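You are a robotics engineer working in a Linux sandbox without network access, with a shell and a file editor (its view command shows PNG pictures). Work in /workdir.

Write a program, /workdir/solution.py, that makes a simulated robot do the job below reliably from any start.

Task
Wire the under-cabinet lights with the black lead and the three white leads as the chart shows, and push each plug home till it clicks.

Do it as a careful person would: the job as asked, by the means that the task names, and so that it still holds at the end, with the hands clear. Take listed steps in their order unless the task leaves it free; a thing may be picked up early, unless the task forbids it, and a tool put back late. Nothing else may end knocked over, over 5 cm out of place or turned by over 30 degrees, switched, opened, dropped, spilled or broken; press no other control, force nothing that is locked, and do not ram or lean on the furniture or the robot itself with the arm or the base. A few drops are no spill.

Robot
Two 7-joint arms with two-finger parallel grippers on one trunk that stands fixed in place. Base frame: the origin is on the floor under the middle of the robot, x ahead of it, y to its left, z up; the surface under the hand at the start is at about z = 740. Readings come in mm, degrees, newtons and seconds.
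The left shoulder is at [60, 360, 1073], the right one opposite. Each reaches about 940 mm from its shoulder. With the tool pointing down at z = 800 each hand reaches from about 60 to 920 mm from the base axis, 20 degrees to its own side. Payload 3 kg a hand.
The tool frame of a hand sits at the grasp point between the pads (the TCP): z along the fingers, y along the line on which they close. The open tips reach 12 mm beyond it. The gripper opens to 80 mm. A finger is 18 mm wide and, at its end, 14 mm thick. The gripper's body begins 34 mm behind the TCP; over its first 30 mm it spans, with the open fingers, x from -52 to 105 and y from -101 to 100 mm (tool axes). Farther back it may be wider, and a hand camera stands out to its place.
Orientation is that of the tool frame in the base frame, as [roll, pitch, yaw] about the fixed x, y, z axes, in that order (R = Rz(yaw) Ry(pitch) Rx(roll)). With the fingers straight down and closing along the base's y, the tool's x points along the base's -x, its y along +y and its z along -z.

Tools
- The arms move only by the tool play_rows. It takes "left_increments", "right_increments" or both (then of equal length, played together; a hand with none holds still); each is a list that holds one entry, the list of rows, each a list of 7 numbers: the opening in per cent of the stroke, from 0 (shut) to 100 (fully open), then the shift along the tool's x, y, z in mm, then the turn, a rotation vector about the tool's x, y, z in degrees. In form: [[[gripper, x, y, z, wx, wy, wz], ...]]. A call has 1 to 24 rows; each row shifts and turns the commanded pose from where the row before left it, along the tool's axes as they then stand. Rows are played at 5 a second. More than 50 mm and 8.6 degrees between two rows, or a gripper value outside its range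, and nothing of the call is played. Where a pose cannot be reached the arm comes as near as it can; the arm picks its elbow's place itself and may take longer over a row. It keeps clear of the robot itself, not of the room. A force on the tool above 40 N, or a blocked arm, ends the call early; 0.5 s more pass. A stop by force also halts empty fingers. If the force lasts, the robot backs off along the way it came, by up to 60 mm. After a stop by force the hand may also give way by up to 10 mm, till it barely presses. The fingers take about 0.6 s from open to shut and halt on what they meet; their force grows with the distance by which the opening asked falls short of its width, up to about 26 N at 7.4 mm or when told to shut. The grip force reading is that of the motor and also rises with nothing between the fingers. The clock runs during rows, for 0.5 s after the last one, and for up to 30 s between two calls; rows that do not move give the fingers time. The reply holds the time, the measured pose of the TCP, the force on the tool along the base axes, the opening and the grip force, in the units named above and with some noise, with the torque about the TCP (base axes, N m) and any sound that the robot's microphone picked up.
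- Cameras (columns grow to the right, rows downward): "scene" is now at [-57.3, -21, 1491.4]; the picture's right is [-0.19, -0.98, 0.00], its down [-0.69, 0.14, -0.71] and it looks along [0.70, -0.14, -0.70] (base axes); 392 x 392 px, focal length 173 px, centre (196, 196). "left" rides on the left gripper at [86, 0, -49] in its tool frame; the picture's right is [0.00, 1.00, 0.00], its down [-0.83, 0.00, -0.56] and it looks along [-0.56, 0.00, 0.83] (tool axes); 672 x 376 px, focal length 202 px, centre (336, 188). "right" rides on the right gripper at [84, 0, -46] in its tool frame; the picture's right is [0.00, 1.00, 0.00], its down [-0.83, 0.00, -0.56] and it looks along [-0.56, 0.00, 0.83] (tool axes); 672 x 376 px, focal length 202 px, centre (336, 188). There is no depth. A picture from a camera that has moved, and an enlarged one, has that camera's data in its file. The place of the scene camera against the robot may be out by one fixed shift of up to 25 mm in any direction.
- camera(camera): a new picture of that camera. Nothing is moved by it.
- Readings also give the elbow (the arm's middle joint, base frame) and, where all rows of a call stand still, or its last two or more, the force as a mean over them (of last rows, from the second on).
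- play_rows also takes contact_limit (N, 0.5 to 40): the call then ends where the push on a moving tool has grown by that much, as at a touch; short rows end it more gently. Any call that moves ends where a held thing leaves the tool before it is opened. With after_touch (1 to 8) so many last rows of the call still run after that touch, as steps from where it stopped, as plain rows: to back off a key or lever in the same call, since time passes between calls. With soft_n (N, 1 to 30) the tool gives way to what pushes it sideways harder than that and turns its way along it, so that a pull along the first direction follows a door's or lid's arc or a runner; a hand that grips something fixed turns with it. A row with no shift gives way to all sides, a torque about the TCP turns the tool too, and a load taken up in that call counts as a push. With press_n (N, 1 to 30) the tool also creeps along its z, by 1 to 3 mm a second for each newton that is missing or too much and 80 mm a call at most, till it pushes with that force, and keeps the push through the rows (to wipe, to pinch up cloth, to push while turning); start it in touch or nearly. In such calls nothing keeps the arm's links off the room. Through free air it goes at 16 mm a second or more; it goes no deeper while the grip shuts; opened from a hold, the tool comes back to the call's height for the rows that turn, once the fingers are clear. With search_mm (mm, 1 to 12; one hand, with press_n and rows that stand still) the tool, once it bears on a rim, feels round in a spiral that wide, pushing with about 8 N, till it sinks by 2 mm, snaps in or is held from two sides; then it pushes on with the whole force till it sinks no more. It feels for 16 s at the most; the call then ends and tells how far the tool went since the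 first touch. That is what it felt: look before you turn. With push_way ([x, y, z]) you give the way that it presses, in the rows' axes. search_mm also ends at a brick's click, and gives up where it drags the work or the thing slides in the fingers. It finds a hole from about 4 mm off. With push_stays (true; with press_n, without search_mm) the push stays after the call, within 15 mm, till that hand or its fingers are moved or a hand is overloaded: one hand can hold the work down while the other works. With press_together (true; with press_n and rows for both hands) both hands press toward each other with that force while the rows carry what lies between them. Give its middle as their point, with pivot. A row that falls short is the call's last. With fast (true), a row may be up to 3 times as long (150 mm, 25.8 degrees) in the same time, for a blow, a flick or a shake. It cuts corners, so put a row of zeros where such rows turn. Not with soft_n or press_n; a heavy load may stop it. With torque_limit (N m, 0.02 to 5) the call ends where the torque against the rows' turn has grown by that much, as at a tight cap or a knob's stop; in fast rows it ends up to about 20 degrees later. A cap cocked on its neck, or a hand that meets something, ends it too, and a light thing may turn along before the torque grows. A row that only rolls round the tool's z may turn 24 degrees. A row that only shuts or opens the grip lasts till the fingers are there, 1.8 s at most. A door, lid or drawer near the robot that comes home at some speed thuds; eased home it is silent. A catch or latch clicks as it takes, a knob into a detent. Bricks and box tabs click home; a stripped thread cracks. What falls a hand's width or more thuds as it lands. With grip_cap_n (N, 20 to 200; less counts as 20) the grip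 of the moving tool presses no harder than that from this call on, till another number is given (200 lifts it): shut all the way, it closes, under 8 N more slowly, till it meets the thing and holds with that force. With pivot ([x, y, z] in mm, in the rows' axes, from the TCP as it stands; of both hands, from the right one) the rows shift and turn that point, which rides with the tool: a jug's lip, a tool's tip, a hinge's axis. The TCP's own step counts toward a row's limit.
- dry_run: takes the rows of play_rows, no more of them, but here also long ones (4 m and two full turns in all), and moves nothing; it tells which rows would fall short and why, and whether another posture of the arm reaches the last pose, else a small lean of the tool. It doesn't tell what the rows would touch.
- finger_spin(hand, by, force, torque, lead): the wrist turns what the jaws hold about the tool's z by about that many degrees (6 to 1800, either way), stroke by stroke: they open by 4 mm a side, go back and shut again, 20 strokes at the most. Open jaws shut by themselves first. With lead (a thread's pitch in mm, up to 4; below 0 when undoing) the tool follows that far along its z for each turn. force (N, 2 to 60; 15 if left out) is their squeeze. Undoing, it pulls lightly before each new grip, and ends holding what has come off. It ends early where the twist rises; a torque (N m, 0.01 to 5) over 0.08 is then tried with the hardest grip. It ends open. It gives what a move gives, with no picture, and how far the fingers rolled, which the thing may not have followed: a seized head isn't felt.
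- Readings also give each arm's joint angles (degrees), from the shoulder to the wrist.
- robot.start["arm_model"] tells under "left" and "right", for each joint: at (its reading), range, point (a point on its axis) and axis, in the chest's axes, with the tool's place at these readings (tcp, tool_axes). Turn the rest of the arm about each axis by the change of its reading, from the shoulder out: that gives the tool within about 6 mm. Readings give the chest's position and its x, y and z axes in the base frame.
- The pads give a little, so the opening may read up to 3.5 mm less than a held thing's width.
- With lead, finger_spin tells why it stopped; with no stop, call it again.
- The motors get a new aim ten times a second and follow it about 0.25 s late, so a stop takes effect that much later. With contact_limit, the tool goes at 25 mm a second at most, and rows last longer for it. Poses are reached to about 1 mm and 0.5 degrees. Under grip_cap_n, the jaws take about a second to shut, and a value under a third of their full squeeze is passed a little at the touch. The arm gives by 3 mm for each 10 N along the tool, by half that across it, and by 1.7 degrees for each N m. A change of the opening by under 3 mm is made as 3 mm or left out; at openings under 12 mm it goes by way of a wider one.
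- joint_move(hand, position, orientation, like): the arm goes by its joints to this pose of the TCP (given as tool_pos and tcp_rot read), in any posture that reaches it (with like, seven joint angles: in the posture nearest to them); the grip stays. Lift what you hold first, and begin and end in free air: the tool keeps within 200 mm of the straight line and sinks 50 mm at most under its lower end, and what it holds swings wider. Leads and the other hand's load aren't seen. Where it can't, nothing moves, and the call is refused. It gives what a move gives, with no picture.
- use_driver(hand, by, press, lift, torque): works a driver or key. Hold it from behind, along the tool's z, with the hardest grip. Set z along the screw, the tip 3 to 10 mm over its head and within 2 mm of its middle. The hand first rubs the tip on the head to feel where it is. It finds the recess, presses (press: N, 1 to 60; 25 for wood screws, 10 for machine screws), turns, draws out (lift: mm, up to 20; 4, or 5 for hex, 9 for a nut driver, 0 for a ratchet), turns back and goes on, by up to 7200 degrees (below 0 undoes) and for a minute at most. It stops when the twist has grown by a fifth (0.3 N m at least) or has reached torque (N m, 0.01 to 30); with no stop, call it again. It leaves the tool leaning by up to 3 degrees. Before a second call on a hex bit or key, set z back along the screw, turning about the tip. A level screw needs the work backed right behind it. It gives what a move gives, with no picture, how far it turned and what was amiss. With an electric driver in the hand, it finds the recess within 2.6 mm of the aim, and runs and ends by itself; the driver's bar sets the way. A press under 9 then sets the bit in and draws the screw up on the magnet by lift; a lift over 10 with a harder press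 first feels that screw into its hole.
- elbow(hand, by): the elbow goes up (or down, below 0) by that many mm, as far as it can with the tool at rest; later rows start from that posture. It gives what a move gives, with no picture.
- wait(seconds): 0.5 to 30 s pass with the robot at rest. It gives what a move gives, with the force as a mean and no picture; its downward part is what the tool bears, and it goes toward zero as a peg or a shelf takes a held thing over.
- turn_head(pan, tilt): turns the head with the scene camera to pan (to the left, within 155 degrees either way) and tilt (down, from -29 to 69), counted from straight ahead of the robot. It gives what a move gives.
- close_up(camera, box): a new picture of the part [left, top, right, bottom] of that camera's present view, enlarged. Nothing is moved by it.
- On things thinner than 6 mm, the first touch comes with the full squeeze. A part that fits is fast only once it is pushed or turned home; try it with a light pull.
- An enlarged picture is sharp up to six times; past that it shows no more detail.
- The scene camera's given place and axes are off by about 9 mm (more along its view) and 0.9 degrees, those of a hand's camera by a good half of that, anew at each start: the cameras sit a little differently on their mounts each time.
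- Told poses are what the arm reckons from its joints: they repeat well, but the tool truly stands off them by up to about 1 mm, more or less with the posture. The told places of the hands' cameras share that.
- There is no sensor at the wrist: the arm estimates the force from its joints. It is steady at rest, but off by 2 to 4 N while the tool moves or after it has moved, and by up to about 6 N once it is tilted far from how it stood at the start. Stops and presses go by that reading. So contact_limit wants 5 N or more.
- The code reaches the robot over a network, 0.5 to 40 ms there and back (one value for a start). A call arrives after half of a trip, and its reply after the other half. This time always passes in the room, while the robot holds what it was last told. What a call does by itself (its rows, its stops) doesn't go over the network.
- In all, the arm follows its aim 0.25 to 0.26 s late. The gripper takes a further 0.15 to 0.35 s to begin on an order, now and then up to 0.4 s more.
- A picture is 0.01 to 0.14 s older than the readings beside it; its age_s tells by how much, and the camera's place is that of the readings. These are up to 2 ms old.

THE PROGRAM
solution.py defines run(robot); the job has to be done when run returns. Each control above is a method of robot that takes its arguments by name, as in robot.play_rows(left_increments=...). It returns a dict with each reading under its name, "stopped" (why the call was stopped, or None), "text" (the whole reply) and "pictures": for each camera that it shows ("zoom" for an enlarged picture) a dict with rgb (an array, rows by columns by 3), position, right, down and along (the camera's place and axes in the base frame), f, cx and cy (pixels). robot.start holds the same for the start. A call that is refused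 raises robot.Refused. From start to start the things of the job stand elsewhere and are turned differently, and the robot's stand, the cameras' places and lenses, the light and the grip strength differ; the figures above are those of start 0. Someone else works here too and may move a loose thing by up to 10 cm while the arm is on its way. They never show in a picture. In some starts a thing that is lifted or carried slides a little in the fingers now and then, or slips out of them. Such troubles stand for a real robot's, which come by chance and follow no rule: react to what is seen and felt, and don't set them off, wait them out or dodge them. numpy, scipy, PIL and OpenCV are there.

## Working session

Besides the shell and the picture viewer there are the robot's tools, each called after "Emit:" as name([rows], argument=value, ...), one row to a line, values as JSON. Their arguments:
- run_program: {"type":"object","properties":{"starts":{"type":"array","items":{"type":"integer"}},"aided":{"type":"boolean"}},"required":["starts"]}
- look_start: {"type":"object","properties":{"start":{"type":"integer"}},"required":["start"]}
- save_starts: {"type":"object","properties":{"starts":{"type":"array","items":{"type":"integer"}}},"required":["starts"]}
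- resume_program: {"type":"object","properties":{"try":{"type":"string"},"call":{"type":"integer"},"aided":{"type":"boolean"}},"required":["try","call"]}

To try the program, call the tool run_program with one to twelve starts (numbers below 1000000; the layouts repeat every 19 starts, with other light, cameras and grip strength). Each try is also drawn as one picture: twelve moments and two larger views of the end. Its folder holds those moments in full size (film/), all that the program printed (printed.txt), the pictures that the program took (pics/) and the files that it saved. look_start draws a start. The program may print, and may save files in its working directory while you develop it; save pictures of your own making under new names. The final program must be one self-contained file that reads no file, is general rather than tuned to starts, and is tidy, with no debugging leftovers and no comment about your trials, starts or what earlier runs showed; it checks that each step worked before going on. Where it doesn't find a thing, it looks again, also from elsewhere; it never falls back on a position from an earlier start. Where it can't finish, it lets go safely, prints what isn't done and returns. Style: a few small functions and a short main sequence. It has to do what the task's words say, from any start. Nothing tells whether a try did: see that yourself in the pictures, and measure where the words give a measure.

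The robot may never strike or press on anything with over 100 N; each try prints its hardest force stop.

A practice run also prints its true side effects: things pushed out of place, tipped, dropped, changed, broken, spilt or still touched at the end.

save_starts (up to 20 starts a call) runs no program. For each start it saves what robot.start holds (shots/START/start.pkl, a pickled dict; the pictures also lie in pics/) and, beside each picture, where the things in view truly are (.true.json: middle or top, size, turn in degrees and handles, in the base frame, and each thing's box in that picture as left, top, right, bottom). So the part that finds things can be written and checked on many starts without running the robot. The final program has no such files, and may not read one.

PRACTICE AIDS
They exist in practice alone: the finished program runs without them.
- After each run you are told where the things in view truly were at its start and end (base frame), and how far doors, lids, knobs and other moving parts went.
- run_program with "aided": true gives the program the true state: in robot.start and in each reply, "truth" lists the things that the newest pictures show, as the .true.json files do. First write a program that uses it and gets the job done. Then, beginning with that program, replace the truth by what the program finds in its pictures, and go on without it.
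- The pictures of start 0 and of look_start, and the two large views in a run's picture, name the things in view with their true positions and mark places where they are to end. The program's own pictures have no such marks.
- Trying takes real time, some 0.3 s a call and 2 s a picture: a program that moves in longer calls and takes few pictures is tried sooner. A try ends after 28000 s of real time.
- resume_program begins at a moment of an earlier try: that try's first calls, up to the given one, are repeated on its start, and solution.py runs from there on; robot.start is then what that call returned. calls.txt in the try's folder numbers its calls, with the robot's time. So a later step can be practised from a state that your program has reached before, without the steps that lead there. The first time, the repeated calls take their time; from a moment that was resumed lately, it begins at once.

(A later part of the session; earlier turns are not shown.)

```bash
cd /workdir && cat src/d_schart.py src/e_leads.py
```

```text
# ---------------------------------------------------------------- the chart

def long_box(outline):
    """The corners, clockwise from the top left, of an outline that has the shape of a box on the chart; else None."""
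    rectangle = cv2.minAreaRect(outline)
    short, long = sorted(rectangle[1])
    if short > 9 and 2 < long / short < 5 and cv2.contourArea(cv2.convexHull(outline)) > 0.8 * short * long:
        corners = cv2.boxPoints(rectangle)
        left, right = (pair[pair[:, 1].argsort()] for pair in corners[corners[:, 0].argsort()].reshape(2, 2, 2))
        return np.array([left[0], right[0], right[1], left[1]])


def chart_boxes(view):
    """The corners of the chart's eight blue boxes, as 4 rows by 2 columns by 4 corners, or None."""
    rgb = blur(view.rgb, 1.5) + 8
    blue, found = np.log(rgb[..., 2] / rgb[..., 0]), []
    for level in np.arange(-0.5, 0.5, 0.01):
        outlines = cv2.findContours((blue > level).astype(np.uint8), cv2.RETR_EXTERNAL, cv2.CHAIN_APPROX_SIMPLE)[0]
        boxes = [box for box in map(long_box, outlines) if box is not None]
        for box in boxes:
            size = np.linalg.norm(box[1] - box[0])
            near = [b for b in boxes if 0.75 < np.linalg.norm(b[1] - b[0]) / size < 1.33 and abs(b - box).max() < 2.6 * size]
            if len(near) == 8:
                columns = np.reshape(sorted(near, key=lambda b: b[0, 0]), (2, 4, 4, 2))
                found.append(np.stack([sorted(column, key=lambda b: b[0, 1]) for column in columns], 1))
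                break
    return np.median(found, axis=0) if found else None


def likeness(view, corners, label):
    """How well the word in a box of the chart matches a lamp's label."""
    mapping = cv2.getPerspectiveTransform(np.float32(corners), np.float32([[12, 6], [108, 6], [108, 38], [12, 38]]))
    word = cv2.warpPerspective(view.rgb, mapping, (120, 44)).mean(2, dtype=np.float32)
    patterns = [cv2.resize(blur(label, 1.5), size, interpolation=cv2.INTER_AREA)
                for size in itertools.product(range(76, 108, 2), range(20, 34, 3))]
    return max(cv2.matchTemplate(word, pattern, cv2.TM_CCOEFF_NORMED).max() for pattern in patterns)


def chart_views(hand):
    """Pictures of the space behind the rail: first from the head, then from the hand at several places."""
    space = hand.rail(grid([60, 330], [-300, 300], [BENCH, 300]).reshape(-1, 3))
    hand.park()
    pixels = View(hand.robot.camera(camera='scene')['pictures']['scene']).project(space)
    box = np.clip(np.r_[pixels.min(0), pixels.max(0)], 0, 391).astype(int).tolist()
    yield View(hand.robot.close_up(camera='scene', box=box)['pictures']['zoom'])
    for y in (0, -100, 100):
        go(hand, ([-180, y, 200], (0, 0, 35)))
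        yield hand.look(hand.rail(grid(180, [-330, 330], [0, 240])))


def read_chart(hand):
    """For each socket, the one that it is to be joined to. The chart's words are matched with the lamps' labels."""
    spots = [hand.rail(grid(np.arange(19, 2, -0.3), SOCKETS[lamp] + np.arange(32, -32, -0.3), BOX_TOP)) for lamp in LAMPS]
    go(hand, ([-70, SOCKETS['B'], 140], (0, 0, -10)))
    view = hand.look(spots)
    labels = [view.warp(spot).mean(2) for spot in spots]
    for view in chart_views(hand):
        boxes = chart_boxes(view)
        if boxes is not None:
            match = np.array([[likeness(view, box, label) for label in labels] for box in boxes[1:, 1]])
            rows, lamps = linear_sum_assignment(-match)
            print('chart', match.astype(float).round(2).tolist())  # DEV
            if match[rows, lamps].min() > 0.7:
                pairs = [('OUT', 'IN')] + [(str(row + 1), LAMPS[lamp]) for row, lamp in zip(rows, lamps)]
                return dict(pairs + [pair[::-1] for pair in pairs])
    raise Trouble('the chart could not be read')
# ---------------------------------------------------------------- plugs and leads

def ring(x, radius):
    angles = np.linspace(0, 2 * np.pi, 16, endpoint=False)
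    return np.c_[np.full(16, x), radius * np.cos(angles), radius * np.sin(angles)]


def rounded_box(half, radius):
    ball = np.vstack([ring(radius * np.sin(a), radius * np.cos(a)) for a in np.radians([-90, -45, 0, 45, 90])])
    return np.vstack([np.multiply(s, np.subtract(half, radius)) + ball for s in itertools.product((-1, 1), repeat=3)])


# A plug's convex parts. Its frame lies in the middle of the body, with x along the pin.
BODY, RELIEF = rounded_box((14, 6, 6), 1.5), np.vstack([ring(-14, 4.2), ring(-24, 3)])
PIN, STUB = np.vstack([ring(14, 2.75), ring(22.5, 2.75), ring(24, 1.4)]), np.vstack([ring(-24, 2), ring(-36, 2)])
RAIL_BLOCK = np.array(list(itertools.product((-2, 68), (-325, 300), (BENCH, BOX_TOP))))
CORD = {'white': 426.5, 'black': 265.0}   # lengths between the plugs


@dataclass(eq=False)
class Plug:
    """A plug, in the rail's frame."""
    colour: str
    middle: np.ndarray
    yaw: float
    socket: str = None
    mate: 'Plug' = field(default=None, repr=False)
    cord: np.ndarray = field(default=None, repr=False)   # the way of its cord, from here to the mate

    @property
    def frame(self):
        return upright([*self.middle, self.yaw])


def colour_for(socket):
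    return 'black' if socket in ('OUT', 'IN') else 'white'


def seated(socket, out=0.0):
    """A plug in a socket that stands out by so much from its place when home."""
    return Plug(colour_for(socket), socket_point(socket) - (14 + out) * X, 0.0, socket)


def top_view(views, rail, xs, ys, scale=2):
    """Pictures taken from one place, joined into one that looks straight down; its pose is in the rail's frame."""
    eye, height = rail.local(views[0].eye), BENCH + 2
    points = rail(grid(np.arange(xs[1], xs[0], -1 / scale), np.arange(ys[1], ys[0], -1 / scale), height))
    rgb, done = np.zeros(points.shape, np.float32), np.zeros(points.shape[:2], bool)
    for view in views:
        part, shown = view.warp(points), view.shows(points)
        if (shown & done).sum() > 500:
            part *= rgb[shown & done].mean(0) / part[shown & done].mean(0)
        rgb[shown & ~done] = part[shown & ~done]
        done |= shown
    rgb = rgb[tuple(ndimage.distance_transform_edt(~done, return_distances=False, return_indices=True))]
    return View(dict(rgb=rgb, position=eye, right=-Y, down=-X, along=-Z, f=scale * (eye[2] - height), shown=done,
                     cx=(ys[1] - eye[1]) * scale + 0.5, cy=(xs[1] - eye[0]) * scale + 0.5))


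def tones(top, seats=()):
    """Maps of a view from above: where the bench is, where it is bare, and how surely a pixel is white or black."""
    rgb, shown = blur(top.rgb, 0.8) + 8, top.picture['shown']
    tint, light = np.log(rgb[..., 0] / rgb[..., 2]), rgb.mean(2)
    tint -= np.percentile(tint[shown], 65)
    bare = (tint > -0.2) & (tint < 0.3) & shown
    rows, columns = (np.flatnonzero(ndimage.median_filter(bare.mean(axis), 41) > 0.3) for axis in (1, 0))
    bench = np.zeros(bare.shape, np.uint8)
    bench[:rows.max(initial=0) + 1, :columns.max(initial=0) + 1] = 1
    for part in [RAIL_BLOCK] + [plug.frame(BODY * 1.3) for plug in seats]:
        cv2.fillConvexPoly(bench, cv2.convexHull(top.project(part).astype(np.int32)), 0)
    bare &= bench > 0
    shade = light / np.sqrt(np.median(light[bare]) * (blur(light * bare, 20) + 0.1) / (blur(bare, 20) + 1e-3))
    plain, dark = np.clip((-tint - 0.12) / 0.2, 0, 1), np.clip((0.88 - shade) / 0.16, 0, 1)
    maps = dict(white=plain * (1 - dark), black=np.maximum(plain, np.clip((0.5 - shade) / 0.15, 0, 1)) * dark)
    return dict(bench=bench > 0, bare=bare, **{k: np.where(bench, m, 0.3).astype(np.float32) for k, m in maps.items()})


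def silhouette(view, frame, parts, corner, size):
    """The parts as the camera would see them, in a square of the picture."""
    mask = np.zeros((size, size), np.uint8)
    for part in parts:
        pixels = np.round((view.project(frame(part)) - corner) * 16).astype(np.int32)
        cv2.fillConvexPoly(mask, cv2.convexHull(pixels), 1, shift=4)
    return mask > 0


def fit_plug(top, maps, plug, turns, reach):
    """The plug that fits the picture best within `reach` pixels and some turns of the given one, and its score."""
    half = 100
    corner = np.round(top.project(plug.middle)).astype(int) - half
    own, other = (cv2.getRectSubPix(maps[colour], (2 * (half + reach),) * 2, (corner + half - 0.5).tolist())
                  for colour in sorted(CORD, key=lambda c: c != plug.colour))
    best = (-9, plug)
    for yaw in plug.yaw + np.asarray(turns):
        body, tail, pin = (silhouette(top, upright([*plug.middle, yaw]), parts, corner, 2 * half)
                           for parts in ([BODY], [RELIEF, STUB], [PIN]))
        distance = cv2.distanceTransform((~(body | tail | pin)).astype(np.uint8), cv2.DIST_L2, 3)
        body, tail, pin, round_it = (a / np.float32(max(a.sum(), 1)) for a in
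                                     (body, tail & ~body, pin & ~body, (distance > 0) & (distance < 7)))
        match = (cv2.matchTemplate(own, 0.75 * body + 0.2 * tail + 0.05 * pin - 0.8 * round_it, cv2.TM_CCORR)
                 + cv2.matchTemplate(other, 0.4 * body + 0.1 * tail + 0.05 * pin - 0.15 * round_it, cv2.TM_CCORR))
        i, j = np.unravel_index(match.argmax(), match.shape)
        if match[i, j] > best[0]:
            shift = np.array([reach - i, reach - j, 0]) * (top.eye[2] - plug.middle[2]) / top.f
            best = (match[i, j], Plug(plug.colour, plug.middle + shift, (yaw + 180) % 360 - 180))
    return best


def find_plugs(top, maps):
    """What looks like a loose plug on the bench, the clearest first, with its score."""
    found, kept = [], []
    for colour in CORD:
        thick = (blur(maps[colour], 7) - blur(maps[colour], 25)) * maps['bench']
        peaks = np.argwhere((thick == ndimage.maximum_filter(thick, 21)) & (thick > 0.3))
        for row, column in sorted(peaks, key=lambda peak: -thick[tuple(peak)])[:16]:
            ray = top.axes @ [*(np.array([column, row]) - top.centre) / top.f, 1]
            _, plug = fit_plug(top, maps, Plug(colour, top.eye + ray * (top.eye[2] - BENCH - 6), 0.0), range(0, 360, 10), 24)
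            found.append(fit_plug(top, maps, plug, np.r_[-8:9:2, 172:189:2], 12))
    for score, plug in sorted(found, key=lambda f: -f[0]):
        if all((abs(p.frame.local(plug.middle)[:2]) > (26, 10)).any() for _, p in kept):
            kept.append((score, plug))
    return kept


def ridges(top, colour):
    """For 36 directions, what it costs to take each pixel for the middle of a cord that runs that way."""
    image = np.log(top.rgb[..., 2] + 10) if colour == 'white' else -np.log(top.rgb[..., 0] + 10)
    x, y = -np.mgrid[-12:13, -12:13] / 2
    costs = []
    for angle in np.radians(np.arange(0, 180, 5)):
        along, across = x * np.cos(angle) + y * np.sin(angle), y * np.cos(angle) - x * np.sin(angle)
        kernel = np.exp(-along ** 2 / 12 - across ** 2 / 0.8)
        middle = cv2.filter2D(image, -1, kernel / kernel.sum())
        left, right = (cv2.warpAffine(middle, np.array([[1, 0, side * np.cos(angle)], [0, 1, -side * np.sin(angle)]]),
                                      middle.shape[::-1], borderMode=cv2.BORDER_REPLICATE) for side in (5.6, -5.6))
        height = 0.6 * (middle - np.maximum(left, right)) + 0.4 * (middle - (left + right) / 2)
        costs.append(np.exp(-np.maximum(height, 0) / 0.12).astype(np.float16))
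    return np.array(costs)


def cord_height(plug, distance):
    """A cord's usual height at some distance from its plug: it arches down from a socket."""
    share = np.clip(distance / (130 if plug.socket else 40), 0, 1)
    return plug.middle[2] + (BENCH + 2 - plug.middle[2]) * share ** 2 * (3 - 2 * share)


def follow_cord(top, costs, plug, ends):
    """Follows a cord from its plug with a beam of likely ways. Gives the cost and the way to each of the ends."""
    step, length, bends = 4.0, CORD[plug.colour], np.radians([0, -3, 3, -7, 7, -12, 12, -20, 20])
    places, headings = plug.frame([[-24, side, 0] for side in np.arange(-2, 2.1, 0.5)]), np.full(9, np.radians(plug.yaw + 180))
    totals, trail, best = np.zeros(9), [], {end: (np.inf, None) for end in ends}
    for count in range(1, int((length + 40) / step)):
        parents = np.repeat(np.arange(len(places)), len(bends))
        bend = np.tile(bends, len(places))
        headings = headings[parents] + bend
        drop = max(cord_height(plug, count * step), *(cord_height(e, length - count * step) for e in ends)) - places[0, 2]
        run = np.sqrt(step ** 2 - drop ** 2)
        before, places = places[parents], places[parents] + np.c_[run * np.cos(headings), run * np.sin(headings), 0 * bend + drop]
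        a, b = top.project(before), top.project(places)
        way = np.round(np.degrees(np.arctan2(*(a - b).T)) / 5).astype(int) % 36
        column, row = np.clip(np.round((a + b) / 2).astype(int), 0, np.array(costs.shape[:0:-1]) - 1).T
        totals = totals[parents] + costs[way, row, column] + 6 * bend ** 2
        order = np.argsort(totals)
        cells = np.round(np.c_[places[order, :2] * 1.3, np.degrees(headings[order]) / 4]).astype(np.int64) @ [1 << 32, 1 << 16, 1]
        keep = order[np.sort(np.unique(cells, return_index=True)[1])[:1200]]
        places, headings, totals = places[keep], headings[keep], totals[keep]
        trail.append((places, parents[keep]))
        for end in ends:
            gap = end.frame.local(places) + 24 * X
            excess = (count * step - gap[:, 0] - length) / (9 if plug.socket else 4)
            arrival = (totals * length / (count * step) + np.minimum(gap[:, 1] ** 2 / 4, 50) + np.maximum(abs(gap[:, 0]) - 4, 0)
                       + 6 * (1 - np.cos(headings - np.radians(end.yaw))) + 6 * np.log1p(excess ** 2 / 4))
            if arrival.min() < best[end][0]:
                best[end] = (arrival.min(), (count, arrival.argmin()))
    return {end: (cost, way_back(trail[:at[0]], at[1])) for end, (cost, at) in best.items()}


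def way_back(trail, index):
    way = []
    for places, parents in reversed(trail):
        way.append(places[index])
        index = parents[index]
    return np.array(way[::-1])


def pairings(plugs):
    if not plugs:
        yield []
    for other in plugs[1:]:
        for rest in pairings([p for p in plugs[1:] if p is not other]):
            yield [(plugs[0], other)] + rest


def strangeness(a, b, before):
    """How far two plugs lie from the ends of any lead that was seen before."""
    return min((sum(min(np.linalg.norm(p.middle - q.middle), 60) for p, q in ((a, old), (b, old.mate))) / 4
                for old in before if old.colour == a.colour), default=0)


def join_plugs(top, plugs, chart, before):
    """Gives each of the plugs its mate and its cord, and tells how much doubt there is: none at zero."""
    costs, ways = ridges(top, plugs[0].colour), {}
    for i, plug in enumerate(plugs[:-1]):
        done = [p for p in plugs if p.socket and p.socket == chart.get(plug.socket)]
        ends = [p for p in plugs[i + 1:] if p in done or not (done or plug.socket and p.socket)]
        ways.update({(plug, end): way for end, way in follow_cord(top, costs, plug, ends).items()} if ends else {})
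    ranked = sorted(((sum(ways[pair][0] + strangeness(*pair, before) for pair in pairs), pairs)
                     for pairs in pairings(plugs) if all(pair in ways for pair in pairs)), key=lambda r: r[0])
    if not ranked:
        return np.inf
    (total, pairs), runner_up = ranked[0], ranked[1][0] if len(ranked) > 1 else np.inf
    for a, b in pairs:
        a.mate, b.mate, a.cord, b.cord = b, a, ways[a, b][1], ways[a, b][1][::-1]
    print('  join', plugs[0].colour, [round(float(ways[pair][0])) for pair in pairs], [round(strangeness(*pair, before)) for pair in pairs], np.round(runner_up - total))  # DEV
    return max(max(ways[pair][0] for pair in pairs) - 40, 12 - (runner_up - total), 0)


def overview(hand, place):
    """A sharp view from above of the bench in front of the rail, with the camera at a place in the rail's frame."""
    angles, place = (hand.rail_pose[3], 0, -10), np.multiply(place, (1, 1, max(hand.lens['f'] / 200, 1)))
    hand.rise()
    hand.move((hand.rail(place) - attitude(angles) @ hand.mount.origin, angles))
    boxes = [[left, top, left + 224, top + 125] for top in (0, 112) for left in (8, 224, 440)]
    return top_view([hand.enlarge(box) for box in boxes], hand.rail, (-260, 20), (-450, 500))


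def free_room(top, maps, plugs):
    """A function that tells how far points lie from the bench's edges and from any thing on it but the leads."""
    taken = (~maps['bare']).astype(np.uint8)
    for plug in plugs:
        cv2.fillConvexPoly(taken, cv2.convexHull(top.project(plug.frame(BODY * 1.7)).astype(np.int32)), 0)
    taken = cv2.morphologyEx(taken, cv2.MORPH_OPEN, np.ones((19, 19)))
    room = ndimage.distance_transform_edt(np.pad(taken[1:-1, 1:-1] == 0, 1)) / 2
    return lambda points: ndimage.map_coordinates(room, top.project(points).T[::-1], order=0)


def in_socket(top, maps, socket):
    """The plug that sits in a socket, as deep as the picture shows it, or None."""
    corner, fits = np.round(top.project(seated(socket).middle)).astype(int) - 100, []
    own, bench = (cv2.getRectSubPix(np.float32(maps[k]), (200, 200), (corner + 99.5).tolist()) for k in (colour_for(socket), 'bench'))
    for out, side in itertools.product(np.arange(-2, 12, 0.5), (-1, 0, 1)):
        frame = upright([*seated(socket, out).middle + side * Y, 0])
        shares = own[silhouette(top, frame, [BODY, RELIEF, STUB], corner, 200) & (bench > 0)]
        fits.append(((shares - 0.5).sum(), shares.mean(), out))
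    _, share, out = max(fits)
    return seated(socket, out) if share > 0.65 else None


def find_leads(top, chart, before):
    """How much doubt a view leaves, all plugs with their mates and cords, and the free room."""
    maps = tones(top)
    seats = [plug for plug in (in_socket(top, maps, socket) for socket in SOCKETS) if plug]
    maps, plugs, doubt = tones(top, seats), [], 0
    found = find_plugs(top, maps)
    for colour in CORD:
        group = [plug for plug in seats if plug.colour == colour]
        missing = sum(colour_for(socket) == colour for socket in SOCKETS) - len(group)
        loose = [f for f in found if f[1].colour == colour][:missing]
        group += [plug for _, plug in loose]
        print(' survey', colour, [(p.socket, float(-14 - p.middle[0])) for p in group if p.socket], [round(float(s), 2) for s, _ in loose])  # DEV
        doubt += join_plugs(top, group, chart, before) if len(loose) == missing else np.inf
        plugs += group
    keep_top(top, plugs)  # DEV
    return doubt, plugs, free_room(top, maps, plugs)


def survey(hand, chart, before):
    """The plugs and the free room. Looks again from elsewhere while there is a doubt, and takes the clearest view."""
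    results = []
    for place in ([-130, 20, 300], [-110, 120 * hand.sign, 330], [-150, -60 * hand.sign, 330]):
        results.append(find_leads(overview(hand, place), chart, before))
        if results[-1][0] == 0:
            break
        print('DOUBT', results[-1][0])  # DEV
    doubt, plugs, room = min(results, key=lambda result: result[0])
    if doubt == np.inf:
        raise Trouble('not all plugs are to be seen')
    return plugs, room
```

```bash
cd /workdir && cat src/f_work.py src/g_plan.py src/x_debug.py src/y_main.py
```

```text
# ---------------------------------------------------------------- gripping

REACH = 780.0                       # from the shoulder, on the level, with the tool upright
DEPTH = 10.5                        # of a held plug's middle under the TCP
GAP, CORD_GAP = 22.0, 14.0          # between the fingers, open for a plug and for a cord


def hand_hull(opening):
    """Points on the gripper's underside, its camera and its fingers, in the tool's frame."""
    parts = [grid([-22, 0, 22], np.linspace(-101, 101, 41), -34), grid([-52, -30], [-20, 20], -42), grid([70, 112], [-18, 18], -45)]
    parts += [grid([-10, 10], [-opening / 2 - out, opening / 2 + out], z) for out, z in ((13, 12), (14, -6), (23, -22), (23, -30))]
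    return np.vstack([part.reshape(-1, 3) for part in parts])


def rail_clearance(points):
    """How far the nearest of the points, in the rail's frame, stays off the boxes, the lamps and the chart."""
    blocks = [((-2, -325, BENCH), (68, 300, BENCH + 18)), ((0, -320, BENCH), (68, 300, BOX_TOP)), ((80, -400, BENCH), (400, 400, 300))]
    blocks += [((23, SOCKETS[name] - 23, 0), (68, SOCKETS[name] + 23, LAMP_TOP)) for name in LAMPS]
    low, high = np.array(blocks).transpose(1, 0, 2)[:, :, None]
    return np.maximum(low - points, points - high).max(2).min()


def overreach(hand, point):
    """By how much a point in the rail's frame lies beyond the upright tool's reach."""
    return np.linalg.norm(hand.rail(point)[:2] - (60, 360 * hand.sign)) - REACH


def holding(point, angles, depth=DEPTH):
    """The tool's frame that has a point so far under its TCP."""
    axes = attitude(angles)
    return Frame(point - axes[:, 2] * depth, axes)


def go(hand, *stops, **options):
    """Moves through stops in the rail's frame, each the TCP's place and (yaw, roll, lean)."""
    return hand.move(*[(hand.rail(place), np.add(angles, (hand.rail_pose[3], 0, 0))) for place, angles in stops], **options)


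def grip_angles(hand, point, yaw, lean=0.0, opening=GAP, depth=DEPTH):
    """(yaw, roll, lean) in which the hand can take hold at a point without touching the rail, or None."""
    yaw = (yaw + 60 * hand.sign + 180) % 360 - 180 - 60 * hand.sign
    for roll in sorted(range(-8, 9, 2) if opening == GAP else range(-4, 5, 2), key=abs):
        if rail_clearance(holding(point, (yaw, roll, lean), depth)(hand_hull(opening))) > 2:
            return (yaw, roll, lean) if overreach(hand, point) < 12 else None


def lean_for(hand, socket):
    """The tool leans forward where it would else not reach the socket."""
    return float(np.clip(overreach(hand, socket_point(socket) - 12 * X) / 3.5, 0, 15))


def look_closely(hand, plug, angles):
    """Goes over a plug and measures it afresh."""
    hand.opening = GAP
    hand.rise()
    go(hand, ([*plug.middle[:2], 75], angles), ([*plug.middle[:2], 45], angles))
    view = hand.look(hand.rail(plug.middle + grid([-50, 50], [-50, 50], 0)))
    top = top_view([view], hand.rail, plug.middle[0] + np.array([-60, 60]), plug.middle[1] + np.array([-60, 60]))
    score, seen = fit_plug(top, tones(top), plug, np.r_[-12:13, 168:193], 20)
    print(' near', round(float(score), 2), (seen.middle - plug.middle).round(1), round(seen.yaw - plug.yaw), tell(hand, seen))  # DEV
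    keep_top(top, [seen])  # DEV
    if score < 0.55:
        raise Trouble(f'the {plug.colour} plug is no longer where it was seen')
    return seen


def take_hold(hand, point, angles, depth, widths):
    """Comes down on a thing, shuts the fingers and checks by their width that it alone lies between them."""
    place = holding(point, angles, depth).origin
    go(hand, ([*place[:2], 45], angles), (place + 14 * Z, angles), speed=120)
    go(hand, (place, angles), speed=20, contact_limit=8)
    print(' down', hand.reply['stopped'], (hand.rail.local(hand.tool.origin) - place).round(1), hand.force.round(1))  # DEV
    hand.grip(0)
    print(' grip', hand.width, hand.reply[hand.side + '_grip_force'])  # DEV
    if not widths[0] < hand.width < widths[1]:
        raise Trouble('the fingers did not get a clean hold')


def take_plug(hand, plug, lean=0.0):
    angles = grip_angles(hand, plug.middle, plug.yaw, lean)
    seen = look_closely(hand, plug, angles)
    reverse = np.cos(np.radians(seen.yaw - plug.yaw)) < 0
    angles = grip_angles(hand, seen.middle, seen.yaw, lean) or (None if reverse else angles)
    if angles is None:
        raise Trouble(f'the {plug.colour} plug lies the other way round')
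    take_hold(hand, seen.frame(-X), angles, DEPTH, (10, 13))


def shift(hand, x=None, y=None, z=None, **options):
    """Moves the hand as it stands to new values of some of its coordinates in the rail's frame."""
    place = [old if new is None else new for old, new in zip(hand.rail.local(hand.tool.origin), (x, y, z))]
    return hand.move((hand.rail(place), hand.angles), **options)


def let_go(hand):
    """Lowers what the hand may hold to the bench, clear of the rail, and opens."""
    if hand.opening == 0 and hand.width > 1 and hand.tool.origin[2] > BENCH_Z + 30:
        shift(hand, x=min(hand.rail.local(hand.tool.origin)[0], -90), speed=25, contact_limit=20)
        shift(hand, z=BENCH + 22, speed=25, contact_limit=8)
    if hand.opening == 0:
        hand.grip(GAP)
    hand.rise()


def drag(hand, goal):
    """Draws what the hand holds over the bench to the goal and leaves it there."""
    shift(hand, z=BENCH + 28, speed=50)
    if shift(hand, *goal[:2], speed=25, contact_limit=9):
        shift(hand, z=BENCH + 19, speed=25, contact_limit=8)
    print(' drawn', hand.reply['stopped'], hand.width)  # DEV
    hand.grip(hand.width + 10)
    hand.rise()


def draw_by_plug(hand, plug, goal):
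    take_plug(hand, plug)
    drag(hand, goal)


def draw_by_cord(hand, point, angles, goal):
    hand.opening = CORD_GAP
    hand.rise()
    go(hand, ([*point[:2], 75], angles))
    take_hold(hand, np.r_[point[:2], BENCH + 1], angles, 12, (0.5, 5.5))
    drag(hand, goal)


def slide(hand, point, goal):
    """Presses the shut fingertips lightly on a plug and slides it over the bench, slowly lest it roll."""
    hand.opening = 0
    hand.rise()
    go(hand, ([*point[:2], 75], (0, 0, 0)), ([*point[:2], 30], (0, 0, 0)))
    if shift(hand, z=BENCH + 30, speed=25, contact_limit=8):
        hand.play(hand.still(6), press_n=5)
        print(' pressed', hand.reply['stopped'], hand.rail.local(hand.tool.origin).round(1), hand.force.round(1))  # DEV
        shift(hand, *goal[:2], speed=7, press_n=5)
        print(' slid', hand.reply['stopped'], hand.rail.local(hand.tool.origin).round(1), hand.force.round(1))  # DEV
    hand.rise()


# ---------------------------------------------------------------- plugging in

def clicked(reply):
    return 'snap' in str(reply.get('heard'))


def push_home(hand, touch, click=False):
    """Pushes the held plug in step by step till it has clicked and goes no deeper; tells whether it has.

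    `touch` is the TCP's place with the pin's tip at the mouth. The hand gives way to the side as it pushes.
    """
    aim, rest, depth = hand.rail.local(hand.tool.origin) - touch, hand.force, -9
    for _ in range(12):
        load = (hand.force - rest) @ hand.rail.axes
        step = np.r_[max(3 - aim[0], 2.5), np.clip(0.12 * load[1:], -0.6, 0.6)]
        reply = hand.play([[0, *(hand.rail.axes @ step @ hand.tool.axes / 3), 0, 0, 0]] * 3 + hand.still(2))
        place, force = hand.rail.local(hand.tool.origin) - touch, (rest - hand.force) @ hand.rail.axes[:, 0]
        print('   step', (aim + step).round(1), place.round(1), (hand.force - rest).round(1), reply.get('heard'), reply['stopped'])  # DEV
        home = click and place[0] < depth + 0.4
        aim, depth, click = aim + step, place[0], click or clicked(reply)
        if reply['stopped']:
            return click
        if home or force > (31 if depth > 2 else 12) or depth > 14:
            break
    hand.play([[0, *(hand.rail.axes @ (place - aim) @ hand.tool.axes / 2), 0, 0, 0]] * 2 + hand.still(2))
    print('   eased', (hand.rail.local(hand.tool.origin) - touch).round(1), (hand.force - rest).round(1))  # DEV
    return click


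def feel_for_mouth(hand):
    way = hand.rail.axes[:, 0] @ hand.tool.axes
    reply = hand.play(hand.still(5), press_n=12, push_way=way.tolist(), search_mm=5)
    print('   search', reply['stopped'], reply.get('heard'))  # DEV
    return clicked(reply)


def touching(socket, lean):
    """The TCP's place when the pin of the held plug is at a socket's mouth."""
    return holding(socket_point(socket) - 25 * X, (0, 0, lean)).origin


def way_to(plug, socket, start, end):
    """Stops for carrying a plug to its socket while the tool turns from one attitude to another.

    Where the other end is plugged in, the cord is lifted off the bench and comes down as far out as its loop
    will reach: it then lands on the other leads and does not sweep them to the edge.
    """
    here, there = np.r_[plug.middle[:2], 35], np.array([-50.0, SOCKETS[socket], 35])
    if not plug.mate.socket:
        return [(here, start), (there, end)]
    length, anchor = CORD[plug.colour], socket_point(plug.mate.socket) - 60 * X
    landing = np.r_[-40 - (length - abs(there[1] - anchor[1])) / 2, there[1:]]
    stops = []
    for share in np.linspace(0, 1, 5):
        place = here + share * (landing - here)
        height = np.sqrt(np.clip((length - 110) ** 2 - np.sum((place - anchor)[:2] ** 2), 35 ** 2, 200 ** 2))
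        stops.append(([*place[:2], height], np.add(start, share * np.subtract(end, start))))
    return stops + [(landing, end), (there, end)]


def carry(hand, plug, socket, lean):
    shift(hand, z=hand.rail.local(hand.tool.origin)[2] + 12, speed=60)
    stops = way_to(plug, socket, hand.angles - (hand.rail_pose[3], 0, 0), (0, 0, lean))
    if not go(hand, *stops, speed=25, contact_limit=15):
        raise Trouble('the lead was caught or slipped on the way')


def plug_in(hand, socket, lean):
    touch, angles = touching(socket, lean), (0, 0, lean)
    for attempt in range(3):
        go(hand, (touch - 25 * X, angles), speed=60)
        keep_held(hand, 'far')  # DEV
        if hand.width < 10:
            raise Trouble('the plug slipped out of the fingers')
        go(hand, (touch - 6 * X, angles), speed=80)
        go(hand, (touch - 4 * X, angles), speed=80)
        print(' push', socket, attempt, round(hand.reply['time_s']))  # DEV
        if attempt and feel_for_mouth(hand):
            return push_home(hand, touch, click=True)
        if push_home(hand, touch):
            return True
    raise Trouble(f'the plug did not click into socket {socket}')


def connect(hand, plug, socket, home):
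    lean = lean_for(hand, socket)
    take_plug(hand, plug, lean)
    carry(hand, plug, socket, lean)
    plug_in(hand, socket, lean)
    plug.middle = seated(socket).middle
    home.add(socket)
    hand.grip(GAP)
    hand.rise()


def press_again(hand, plug, home):
    """Takes hold of a plug that is only partly in its socket and pushes it home."""
    lean = lean_for(hand, plug.socket)
    hand.opening = GAP
    hand.rise()
    go(hand, ([*plug.middle[:2], 75], (0, 0, lean)))
    take_hold(hand, plug.middle - 2 * X, (0, 0, lean), DEPTH, (10, 13))
    if push_home(hand, touching(plug.socket, lean)):
        home.add(plug.socket)
    hand.grip(GAP)
    hand.rise()


# ---------------------------------------------------------------- what to do next

def to_do(plugs, chart):
    """The loose plugs in their order, each with its socket."""
    taken = {plug.socket for plug in plugs}
    sockets = {plug.mate: chart[plug.socket] for plug in plugs if plug.socket and not plug.mate.socket}
    for colour, firsts in (('white', LAMPS), ('black', ['IN'])):
        free = [socket for socket in firsts if not {socket, chart[socket]} & taken]
        rights = [p for p in plugs if p.colour == colour and not (p.socket or p.mate.socket) and p.middle[1] <= p.mate.middle[1]]
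        for plug, socket in zip(sorted(rights, key=lambda p: -p.middle[1]), free):
            sockets.update({plug: socket, plug.mate: chart[socket]})
    return sorted(sockets.items(), key=lambda job: ORDER.index(job[1]))


def heading(way):
    return np.degrees(np.arctan2(way[1], way[0]))


def passes(a, b, points):
    """How near the straight way from a to b comes to any of the points, seen from above."""
    way = np.linspace(a[:2], b[:2], 40)
    return np.linalg.norm(way[:, None] - np.reshape(points, (-1, 3))[:, :2], axis=2).min(initial=np.inf)


def crowding(frame, plugs, own, opening=GAP):
    """How far other plugs and cords stay off a thing at this frame and off the fingers that would take it.

    The fingers that take a plug pass over a cord that lies flat beside it.
    """
    gaps, span = [], opening / 2 + 14
    for other in plugs:
        if other is not own:
            points = abs(frame.local(other.frame(np.outer(np.arange(-18, 19, 6), X))))
            gaps.append(np.maximum(points[:, 0] - 17, points[:, 1] - span - 6).min())
        if own not in (other, other.mate):
            points, flat = abs(frame.local(other.cord)), (other.cord[:, 2] < BENCH + 4) & (opening == GAP)
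            gaps.append(np.maximum(points[:, 0] - 13, points[:, 1] - np.where(flat, 13, span + 3)).min())
    return min(gaps)


def hemmed_in(place, mate, socket, plugs):
    """Whether a plug would be carried back over a finished lead that its cord has passed: it would wrap round that."""
    back = (SOCKETS[socket] - place[1]) * (mate.middle[1] - place[1]) > 0
    return back and any(passes(place, socket_point(socket) - 60 * X, p.cord) < 6 for p in plugs if p.socket and p.mate.socket)


def nearer_first(hands, y):
    return sorted(hands, key=lambda hand: -hand.sign * (y + 10))


def hand_for(hands, plug, socket):
    """The hand that can take a plug where it lies and bring it to its socket, or None."""
    for hand in nearer_first(hands, (plug.middle[1] + SOCKETS[socket]) / 2):
        if lean_for(hand, socket) < 15 and grip_angles(hand, plug.middle, plug.yaw, lean_for(hand, socket)):
            return hand


def trailed(chain, goals):
    """Where the points of a cord go when its first one is drawn straight to each of the goals."""
    links = np.linalg.norm(np.diff(chain, axis=0), axis=1)
    chains = np.repeat(chain[None], len(goals), axis=0)
    for _ in range(25):
        chains[:, :4] += (goals - chain[0])[:, None] / 25
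        for k in range(4, len(chain)):
            link = chains[:, k] - chains[:, k - 1]
            chains[:, k] = chains[:, k - 1] + link * np.minimum(1, links[k - 1] / np.linalg.norm(link, axis=1, keepdims=True))
    return chains


def holds(hands, plug, plugs):
    """Ways to get hold of a lead so as to move this plug: the hand, the place, how far along the cord, and the action."""
    cord, mate, last = plug.cord, plug.mate, -99
    point, hand = np.r_[min(plug.middle[0], -14), plug.middle[1:]], nearer_first(hands, plug.middle[1])[0]
    yield hand, point, 0, partial(slide, hand, point)
    for i in range(3, len(cord) - 3):
        yaw = heading(cord[i - 3] - cord[i + 3])
        if i >= last + 8 and cord[i, 2] < BENCH + 6 and crowding(upright([*cord[i], yaw]), plugs, plug, CORD_GAP) > 3:
            for hand, flip in itertools.product(nearer_first(hands, cord[i, 1]), (0, 180)):
                angles = grip_angles(hand, np.r_[cord[i, :2], BENCH + 1], yaw + flip, 0, CORD_GAP, 12)
                if angles:
                    yield hand, cord[i], i, partial(draw_by_cord, hand, cord[i], angles)
                    last = i
                    break
    hand = nearer_first(hands, mate.middle[1])[0]
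    if not mate.socket and grip_angles(hand, mate.middle, mate.yaw) and crowding(mate.frame, plugs, mate) > 0:
        yield hand, mate.middle, len(cord) - 1, partial(draw_by_plug, hand, mate)


def tries(tried, place):
    """How often a step has begun at this place before: whatever still lies there did not yield to it."""
    return sum(np.linalg.norm(place - old) < 6 for old in tried)


def plan_move(hands, plug, socket, plugs, room, tried, now=True):
    """The best step that brings a plug to where it can be taken, now or later; or None."""
    raised = np.vstack([p.cord[p.cord[:, 2] > BENCH + 12] for p in plugs] + [p.middle for p in plugs if p.socket])
    others = [p.frame(x * X) for p in plugs if p is not plug for x in (-15, 15)]
    cords = np.vstack([p.cord for p in plugs if plug not in (p, p.mate)])
    best = (-np.inf, None)
    for hand, point, i, action in holds(hands, plug, plugs):
        chain = np.vstack([point, plug.cord[i:0:-3][1:], plug.frame([[-24, 0, 0], [0, 0, 0]])]) * [1, 1, 0] + (BENCH + 6) * Z
        xs, ys = (np.arange(-140, -55, 10), np.arange(-240, 241, 15)) if i else (np.arange(-150, -39, 5), np.arange(-40, 41, 10))
        goals = grid(xs, point[1] + ys, BENCH + 6).reshape(-1, 3)
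        slack = (len(plug.cord) - i) * 4 - np.linalg.norm(goals - plug.mate.frame(-60 * X), axis=1)
        goals = goals[(room(goals) > 30) & ((slack > 0) | (plug.mate.socket is None))]
        for goal, after in zip(goals, trailed(chain, goals)):
            moved, way = Plug(plug.colour, after[-1] + 3 * X, heading(after[-1] - after[-2])), np.linalg.norm(goal - chain[0])
            shoves = i == 0 and passes((2 * point + goal) / 3, goal, cords) < min(passes(point, point, cords), 8)
            effort = (8 + way / 25 + i / 10 if i else way / 8) + 15 * tries(tried, point)
            space = min(2 * crowding(moved.frame, plugs, plug), room(after[-1:])[0] - 15, 0 if shoves else 20)
            merit = space * (1 if now else 0.2) + min(-moved.middle[0], 60) / 4 - effort
            if (merit > best[0] and way > 8 and overreach(hand, goal) < 0 and passes(point, goal, raised) > 22
                    and (i or passes(point, goal, others) > 22)
                    and not hemmed_in(moved.middle, plug.mate, socket, plugs) and hand_for(hands, moved, socket)):
                best = (merit, (hand, point, partial(action, goal)))
                note = (action.func.__name__, hand.side, i, point[:2].round(), goal[:2].round(), moved.middle[:2].round(), round(moved.yaw), round(crowding(moved.frame, plugs, plug)), round(merit))  # DEV
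    print(' draw', socket, best[1] and note)  # DEV
    return best[1]


def next_step(hands, plugs, room, chart, home, tried):
    """The hand that works next, where it begins and what it does; None when nothing is left to try."""
    jobs = to_do(plugs, chart)
    for plug in plugs:
        hand, count = nearer_first(hands, plug.middle[1])[0], tries(tried, plug.middle)
        stands_out = not jobs and plug.middle[0] < -14.9 and count == 0
        if plug.socket and (stands_out or plug.socket not in home and count < 2):
            print('PRESS', plug.socket, plug.middle)  # DEV
            return hand, plug.middle, partial(press_again, hand, plug, home)
    if not jobs:
        return None
    for plug, socket in jobs:
        if plug.colour == jobs[0][0].colour and plug.middle[0] > -45 and not hand_for(hands, plug, socket):
            step = plan_move(hands, plug, socket, plugs, room, tried, plug is jobs[0][0])
            if step:
                return step
    plug, socket = jobs[0]
    hand = hand_for(hands, plug, socket)
    free = hand and crowding(plug.frame, plugs, plug) > 0 and not hemmed_in(plug.middle, plug.mate, socket, plugs)
    print(' option', socket, hand and hand.side, plug.middle[:2].round(), round(plug.yaw), round(crowding(plug.frame, plugs, plug)), free and 'free')  # DEV
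    step = None if free and tries(tried, plug.middle) < 2 else plan_move(hands, plug, socket, plugs, room, tried)
    if not (step or hand):
        raise Trouble(f'the plug for socket {socket} cannot be reached')
    return step or (hand, plug.middle, partial(connect, hand, plug, socket, home))


LOG = []
import builtins
def print(*a):
    with open('log.txt', 'a') as f:
        builtins.print(*a, file=f)
COUNT = itertools.count()


def keep_top(top, plugs):
    im = np.clip(top.rgb, 0, 255).astype('u1')
    raw = im.copy()
    for k, p in enumerate(plugs):
        cv2.polylines(im, [cv2.convexHull(top.project(p.frame(BODY)).astype('i4'))], True, (255, 0, 0), 1)
        cv2.circle(im, top.project(p.frame([24, 0, 0])).astype(int).tolist(), 3, (255, 0, 0), -1)
        if p.cord is not None and p.mate in plugs[k:]:
            cv2.polylines(im, [top.project(p.cord).round().astype('i4')], False, [(0, 0, 255), (0, 170, 0), (255, 0, 255), (0, 200, 255)][k % 4], 1)
    n = next(COUNT)
    name = f'top{n:02d}' if im.shape[1] > 1000 else f'near{n:02d}'
    cv2.imwrite(name + '.jpg', im[..., ::-1])
    LOG.append((name, dict(top.picture, rgb=cv2.imencode('.png', raw)[1], shown=np.packbits(top.picture['shown'])), sorted(p.socket for p in plugs if p.socket)))


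def things(reply):
    t = reply.get('truth') or []
    return t['things'] if isinstance(t, dict) else t


def tell(hand, plug):
    return ''


def keep_held(hand, tag):
    r = hand.robot.close_up(camera=hand.side, box=[256, 205, 416, 305])
    p = dict(r['pictures']['zoom'])
    p['rgb'] = cv2.imencode('.png', p['rgb'])[1]
    T = [np.array(t['centre']) for t in things(r) if 'plug' in t['name']]
    best = min(T, key=lambda c: np.linalg.norm(c - hand.tool.origin)) if T else None
    info = [t for t in things(r) if 'plug' in t['name'] and (t['centre'] == best).all()]
    if T:
        print('  held', tag, hand.tool.local(best).round(1), info[0].get('tilt'), hand.width)
    LOG.append(('held', tag, p, hand.fix, hand.tool.origin, hand.tool.axes, hand.rail_pose, info, hand.width))


def dump():
    import pickle
    pickle.dump(LOG, open('log.pkl', 'wb'))


# ---------------------------------------------------------------- the job

def wire(robot, hands, chart, home):
    """Looks, takes one step and looks again till all is done. `home` holds the sockets whose plugs have clicked."""
    hand, plugs, tried = hands[1], [], []
    for _ in range(30):
        if _ > 19: break  # DEV
        plugs, room = survey(hand, chart, plugs)
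        home &= {plug.socket for plug in plugs}
        step = next_step(hands, plugs, room, chart, home, tried)
        if step is None:
            return
        hand, place, action = step
        tried.append(place)
        hands[hand is hands[0]].park()
        try:
            action()
        except (Trouble, robot.Refused) as trouble:
            print('TROUBLE', trouble)  # DEV
            print('Trying again:', trouble)
            let_go(hand)


def run(robot):
    hands, home = [Hand(robot, 'left'), Hand(robot, 'right')], set()
    try:
        locate_rail(*hands)
        wire(robot, hands, read_chart(hands[1]), home)
    except (Trouble, robot.Refused) as trouble:
        print('GIVE UP', trouble)  # DEV
        print('Stopped:', trouble)
    finally:  # DEV
        dump()  # DEV
    for hand in hands:
        with suppress(Trouble, robot.Refused):
            let_go(hand)
            hand.park()
    left = [socket for socket in SOCKETS if socket not in home]
    print('Not done: no plug has clicked into ' + ', '.join(left) if left else 'All eight plugs have clicked home.')
    builtins.print('left', left)  # DEV
```

```bash
cd /workdir; ls runs | tail -30; cat show.sh tops.py t3.py t4.py ed.py; ls runs/014_start71/pics | tail -20; cat runs/014_start71/log.txt
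```

```text
011_start4
011_start6
012_start13
012_start14
012_start16
012_start3
012_start4
012_start6
012_start8
012_start9
013_start38
013_start39
013_start40
013_start43
013_start45
013_start48
013_start49
013_start50
013_start52
013_start53
013_start55
013_start56
014_start57
014_start58
014_start62
014_start64
014_start67
014_start70
014_start71
014_start75
#!/bin/sh
# short digest of a run's logs
for d in runs/$1*; do echo "== $d"; grep -e TROUBLE -e GIVE -e ' draw' -e search -e DOUBT -e PRESS -e STOP $d/log.txt | sed -e 's/array//g' -e 's/stopped in row [0-9]* ([a-z]* hand)://' -e 's/; the commanded pose.* \(one\|got\)//' -e 's/  */ /g' | cut -c1-150; done
import sys,glob,cv2,numpy as np
from util import save
ims=[]
for a in sys.argv[1:]:
    run,ks=a.split(':'); fs=sorted(glob.glob(f'runs/{run}/top*.jpg'))
    for k in ks.split(','):
        im=cv2.resize(cv2.imread(fs[int(k)])[:500,130:1800,::-1],None,fx=.36,fy=.36,interpolation=cv2.INTER_AREA).copy()
        cv2.putText(im,f'{run[4:]} {k}',(5,170),0,.5,(255,255,0),1); ims.append(im)
from util import grid
save('a',grid(ims,2))
# offline: replay saved overviews through the planner
from dev import *
import lib
lib.print=builtins.print
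class H:
    def __init__(s,side,pose): s.side=side; s.sign=1 if side=='left' else -1; s.rail_pose=np.array(pose); s.rail=upright(pose)
def tops(run):
    L=pickle.load(open(f'runs/{run}/log.pkl','rb'))
    out=[]
    for l in L:
        if l[0].startswith('top'):
            p=dict(l[1]); p['rgb']=cv2.imdecode(p['rgb'],1).astype('f4'); p['shown']=np.unpackbits(p['shown'])[:p['rgb'].shape[0]*p['rgb'].shape[1]].reshape(p['rgb'].shape[:2])>0
            out.append((l[0],View(p),set(l[2])))
    pose=[l[6] for l in L if l[0]=='held']
    return out,(pose[0] if pose else [745,-32,776,0])
chart = {'OUT': 'IN', '1': 'B', '2': 'C', '3': 'A'}
chart.update({b: a for a, b in chart.items()})
if __name__=='__main__':
  for arg in sys.argv[1:]:
    run,ks=arg.split(':'); T,pose=tops(run); plugs=[]
    for k in ks.split(','):
        name,top,seats=T[int(k)]
        builtins.print('==',run,k,sorted(seats))
        lib.keep_top=lambda *a:None
        hands=[H('left',pose),H('right',pose)]
        try:
            t=time.time(); doubt,plugs,room=find_leads(top,chart,plugs); t1=time.time()
            step=next_step(hands,plugs,room,chart,set(seats),[])
            if step and step[2].func is connect: step[2].args[1].middle=seated(step[2].args[2]).middle
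            builtins.print('doubt',doubt,round(t1-t),round(time.time()-t1))
        except Trouble as e: builtins.print(e)
from dev import *
D=load()
ims=[]
for k,d in D.items():
    v=View(unpack(d['scene'][1]))
    t=time.time(); b=chart_boxes(v)
    r=d['right']; rail=upright(r['rail']); tiles=[View(unpack(p),r['fix']) for p in r['tiles'][1:]]
    L=[]
    for n in LAMPS:
        pts=rail(grid(np.arange(19, 2, -0.3), SOCKETS[n] + np.arange(32, -32, -0.3), BOX_TOP))
        tv=max(tiles,key=lambda tv:tv.shows(pts).mean()); L.append(tv.warp(pts).mean(2))
    if b is None: builtins.print(k,'none'); continue
    M=np.array([[likeness(v,b[i,1],l) for l in L] for i in (1,2,3)],float)
    builtins.print(k,round(time.time()-t,2),M.round(2).tolist())
def sub(f,a,b):
    f='/workdir/src/'+f; s=open(f).read(); assert s.count(a)==1,(f,a,s.count(a)); open(f,'w').write(s.replace(a,b))
def between(f,a,b,new):
    f='/workdir/src/'+f; s=open(f).read(); i=s.index(a); j=s.index(b,i) if b else len(s); open(f,'w').write(s[:i]+new+s[j:])
026_zoom.json
026_zoom.png
028_zoom.json
028_zoom.png
030_zoom.json
030_zoom.png
033_zoom.json
033_zoom.png
035_zoom.json
035_zoom.png
038_scene.json
038_scene.png
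039_zoom.json
039_zoom.png
041_zoom.json
041_zoom.png
044_zoom.json
044_zoom.png
046_zoom.json
046_zoom.png
calib left 19 19 [ 4.15 -2.37  9.19 -0.2  -0.44 -0.09] [ 7.4559e+02 -3.1990e+01  7.7574e+02 -1.1000e-01] 0.19 0.5
calib right 16 16 [-3.36  3.07 -6.13 -0.46  0.26 -0.49] [ 7.4387e+02 -3.3410e+01  7.7551e+02 -1.1000e-01] 0.09 0.19
chart [[0.31, 0.91, 0.36], [0.3, 0.42, 0.63], [0.77, 0.4, 0.42]]
chart [[0.33, 0.39, 0.41], [0.23, 0.5, 0.36], [0.26, 0.37, 0.32]]
chart [[0.27, 0.42, 0.39], [0.3, 0.38, 0.4], [0.31, 0.38, 0.41]]
chart [[0.21, 0.42, 0.39], [0.31, 0.4, 0.43], [0.33, 0.38, 0.42]]
GIVE UP the chart could not be read
Stopped: the chart could not be read
Not done: no plug has clicked into OUT, IN, 1, 2, 3, A, B, C
```

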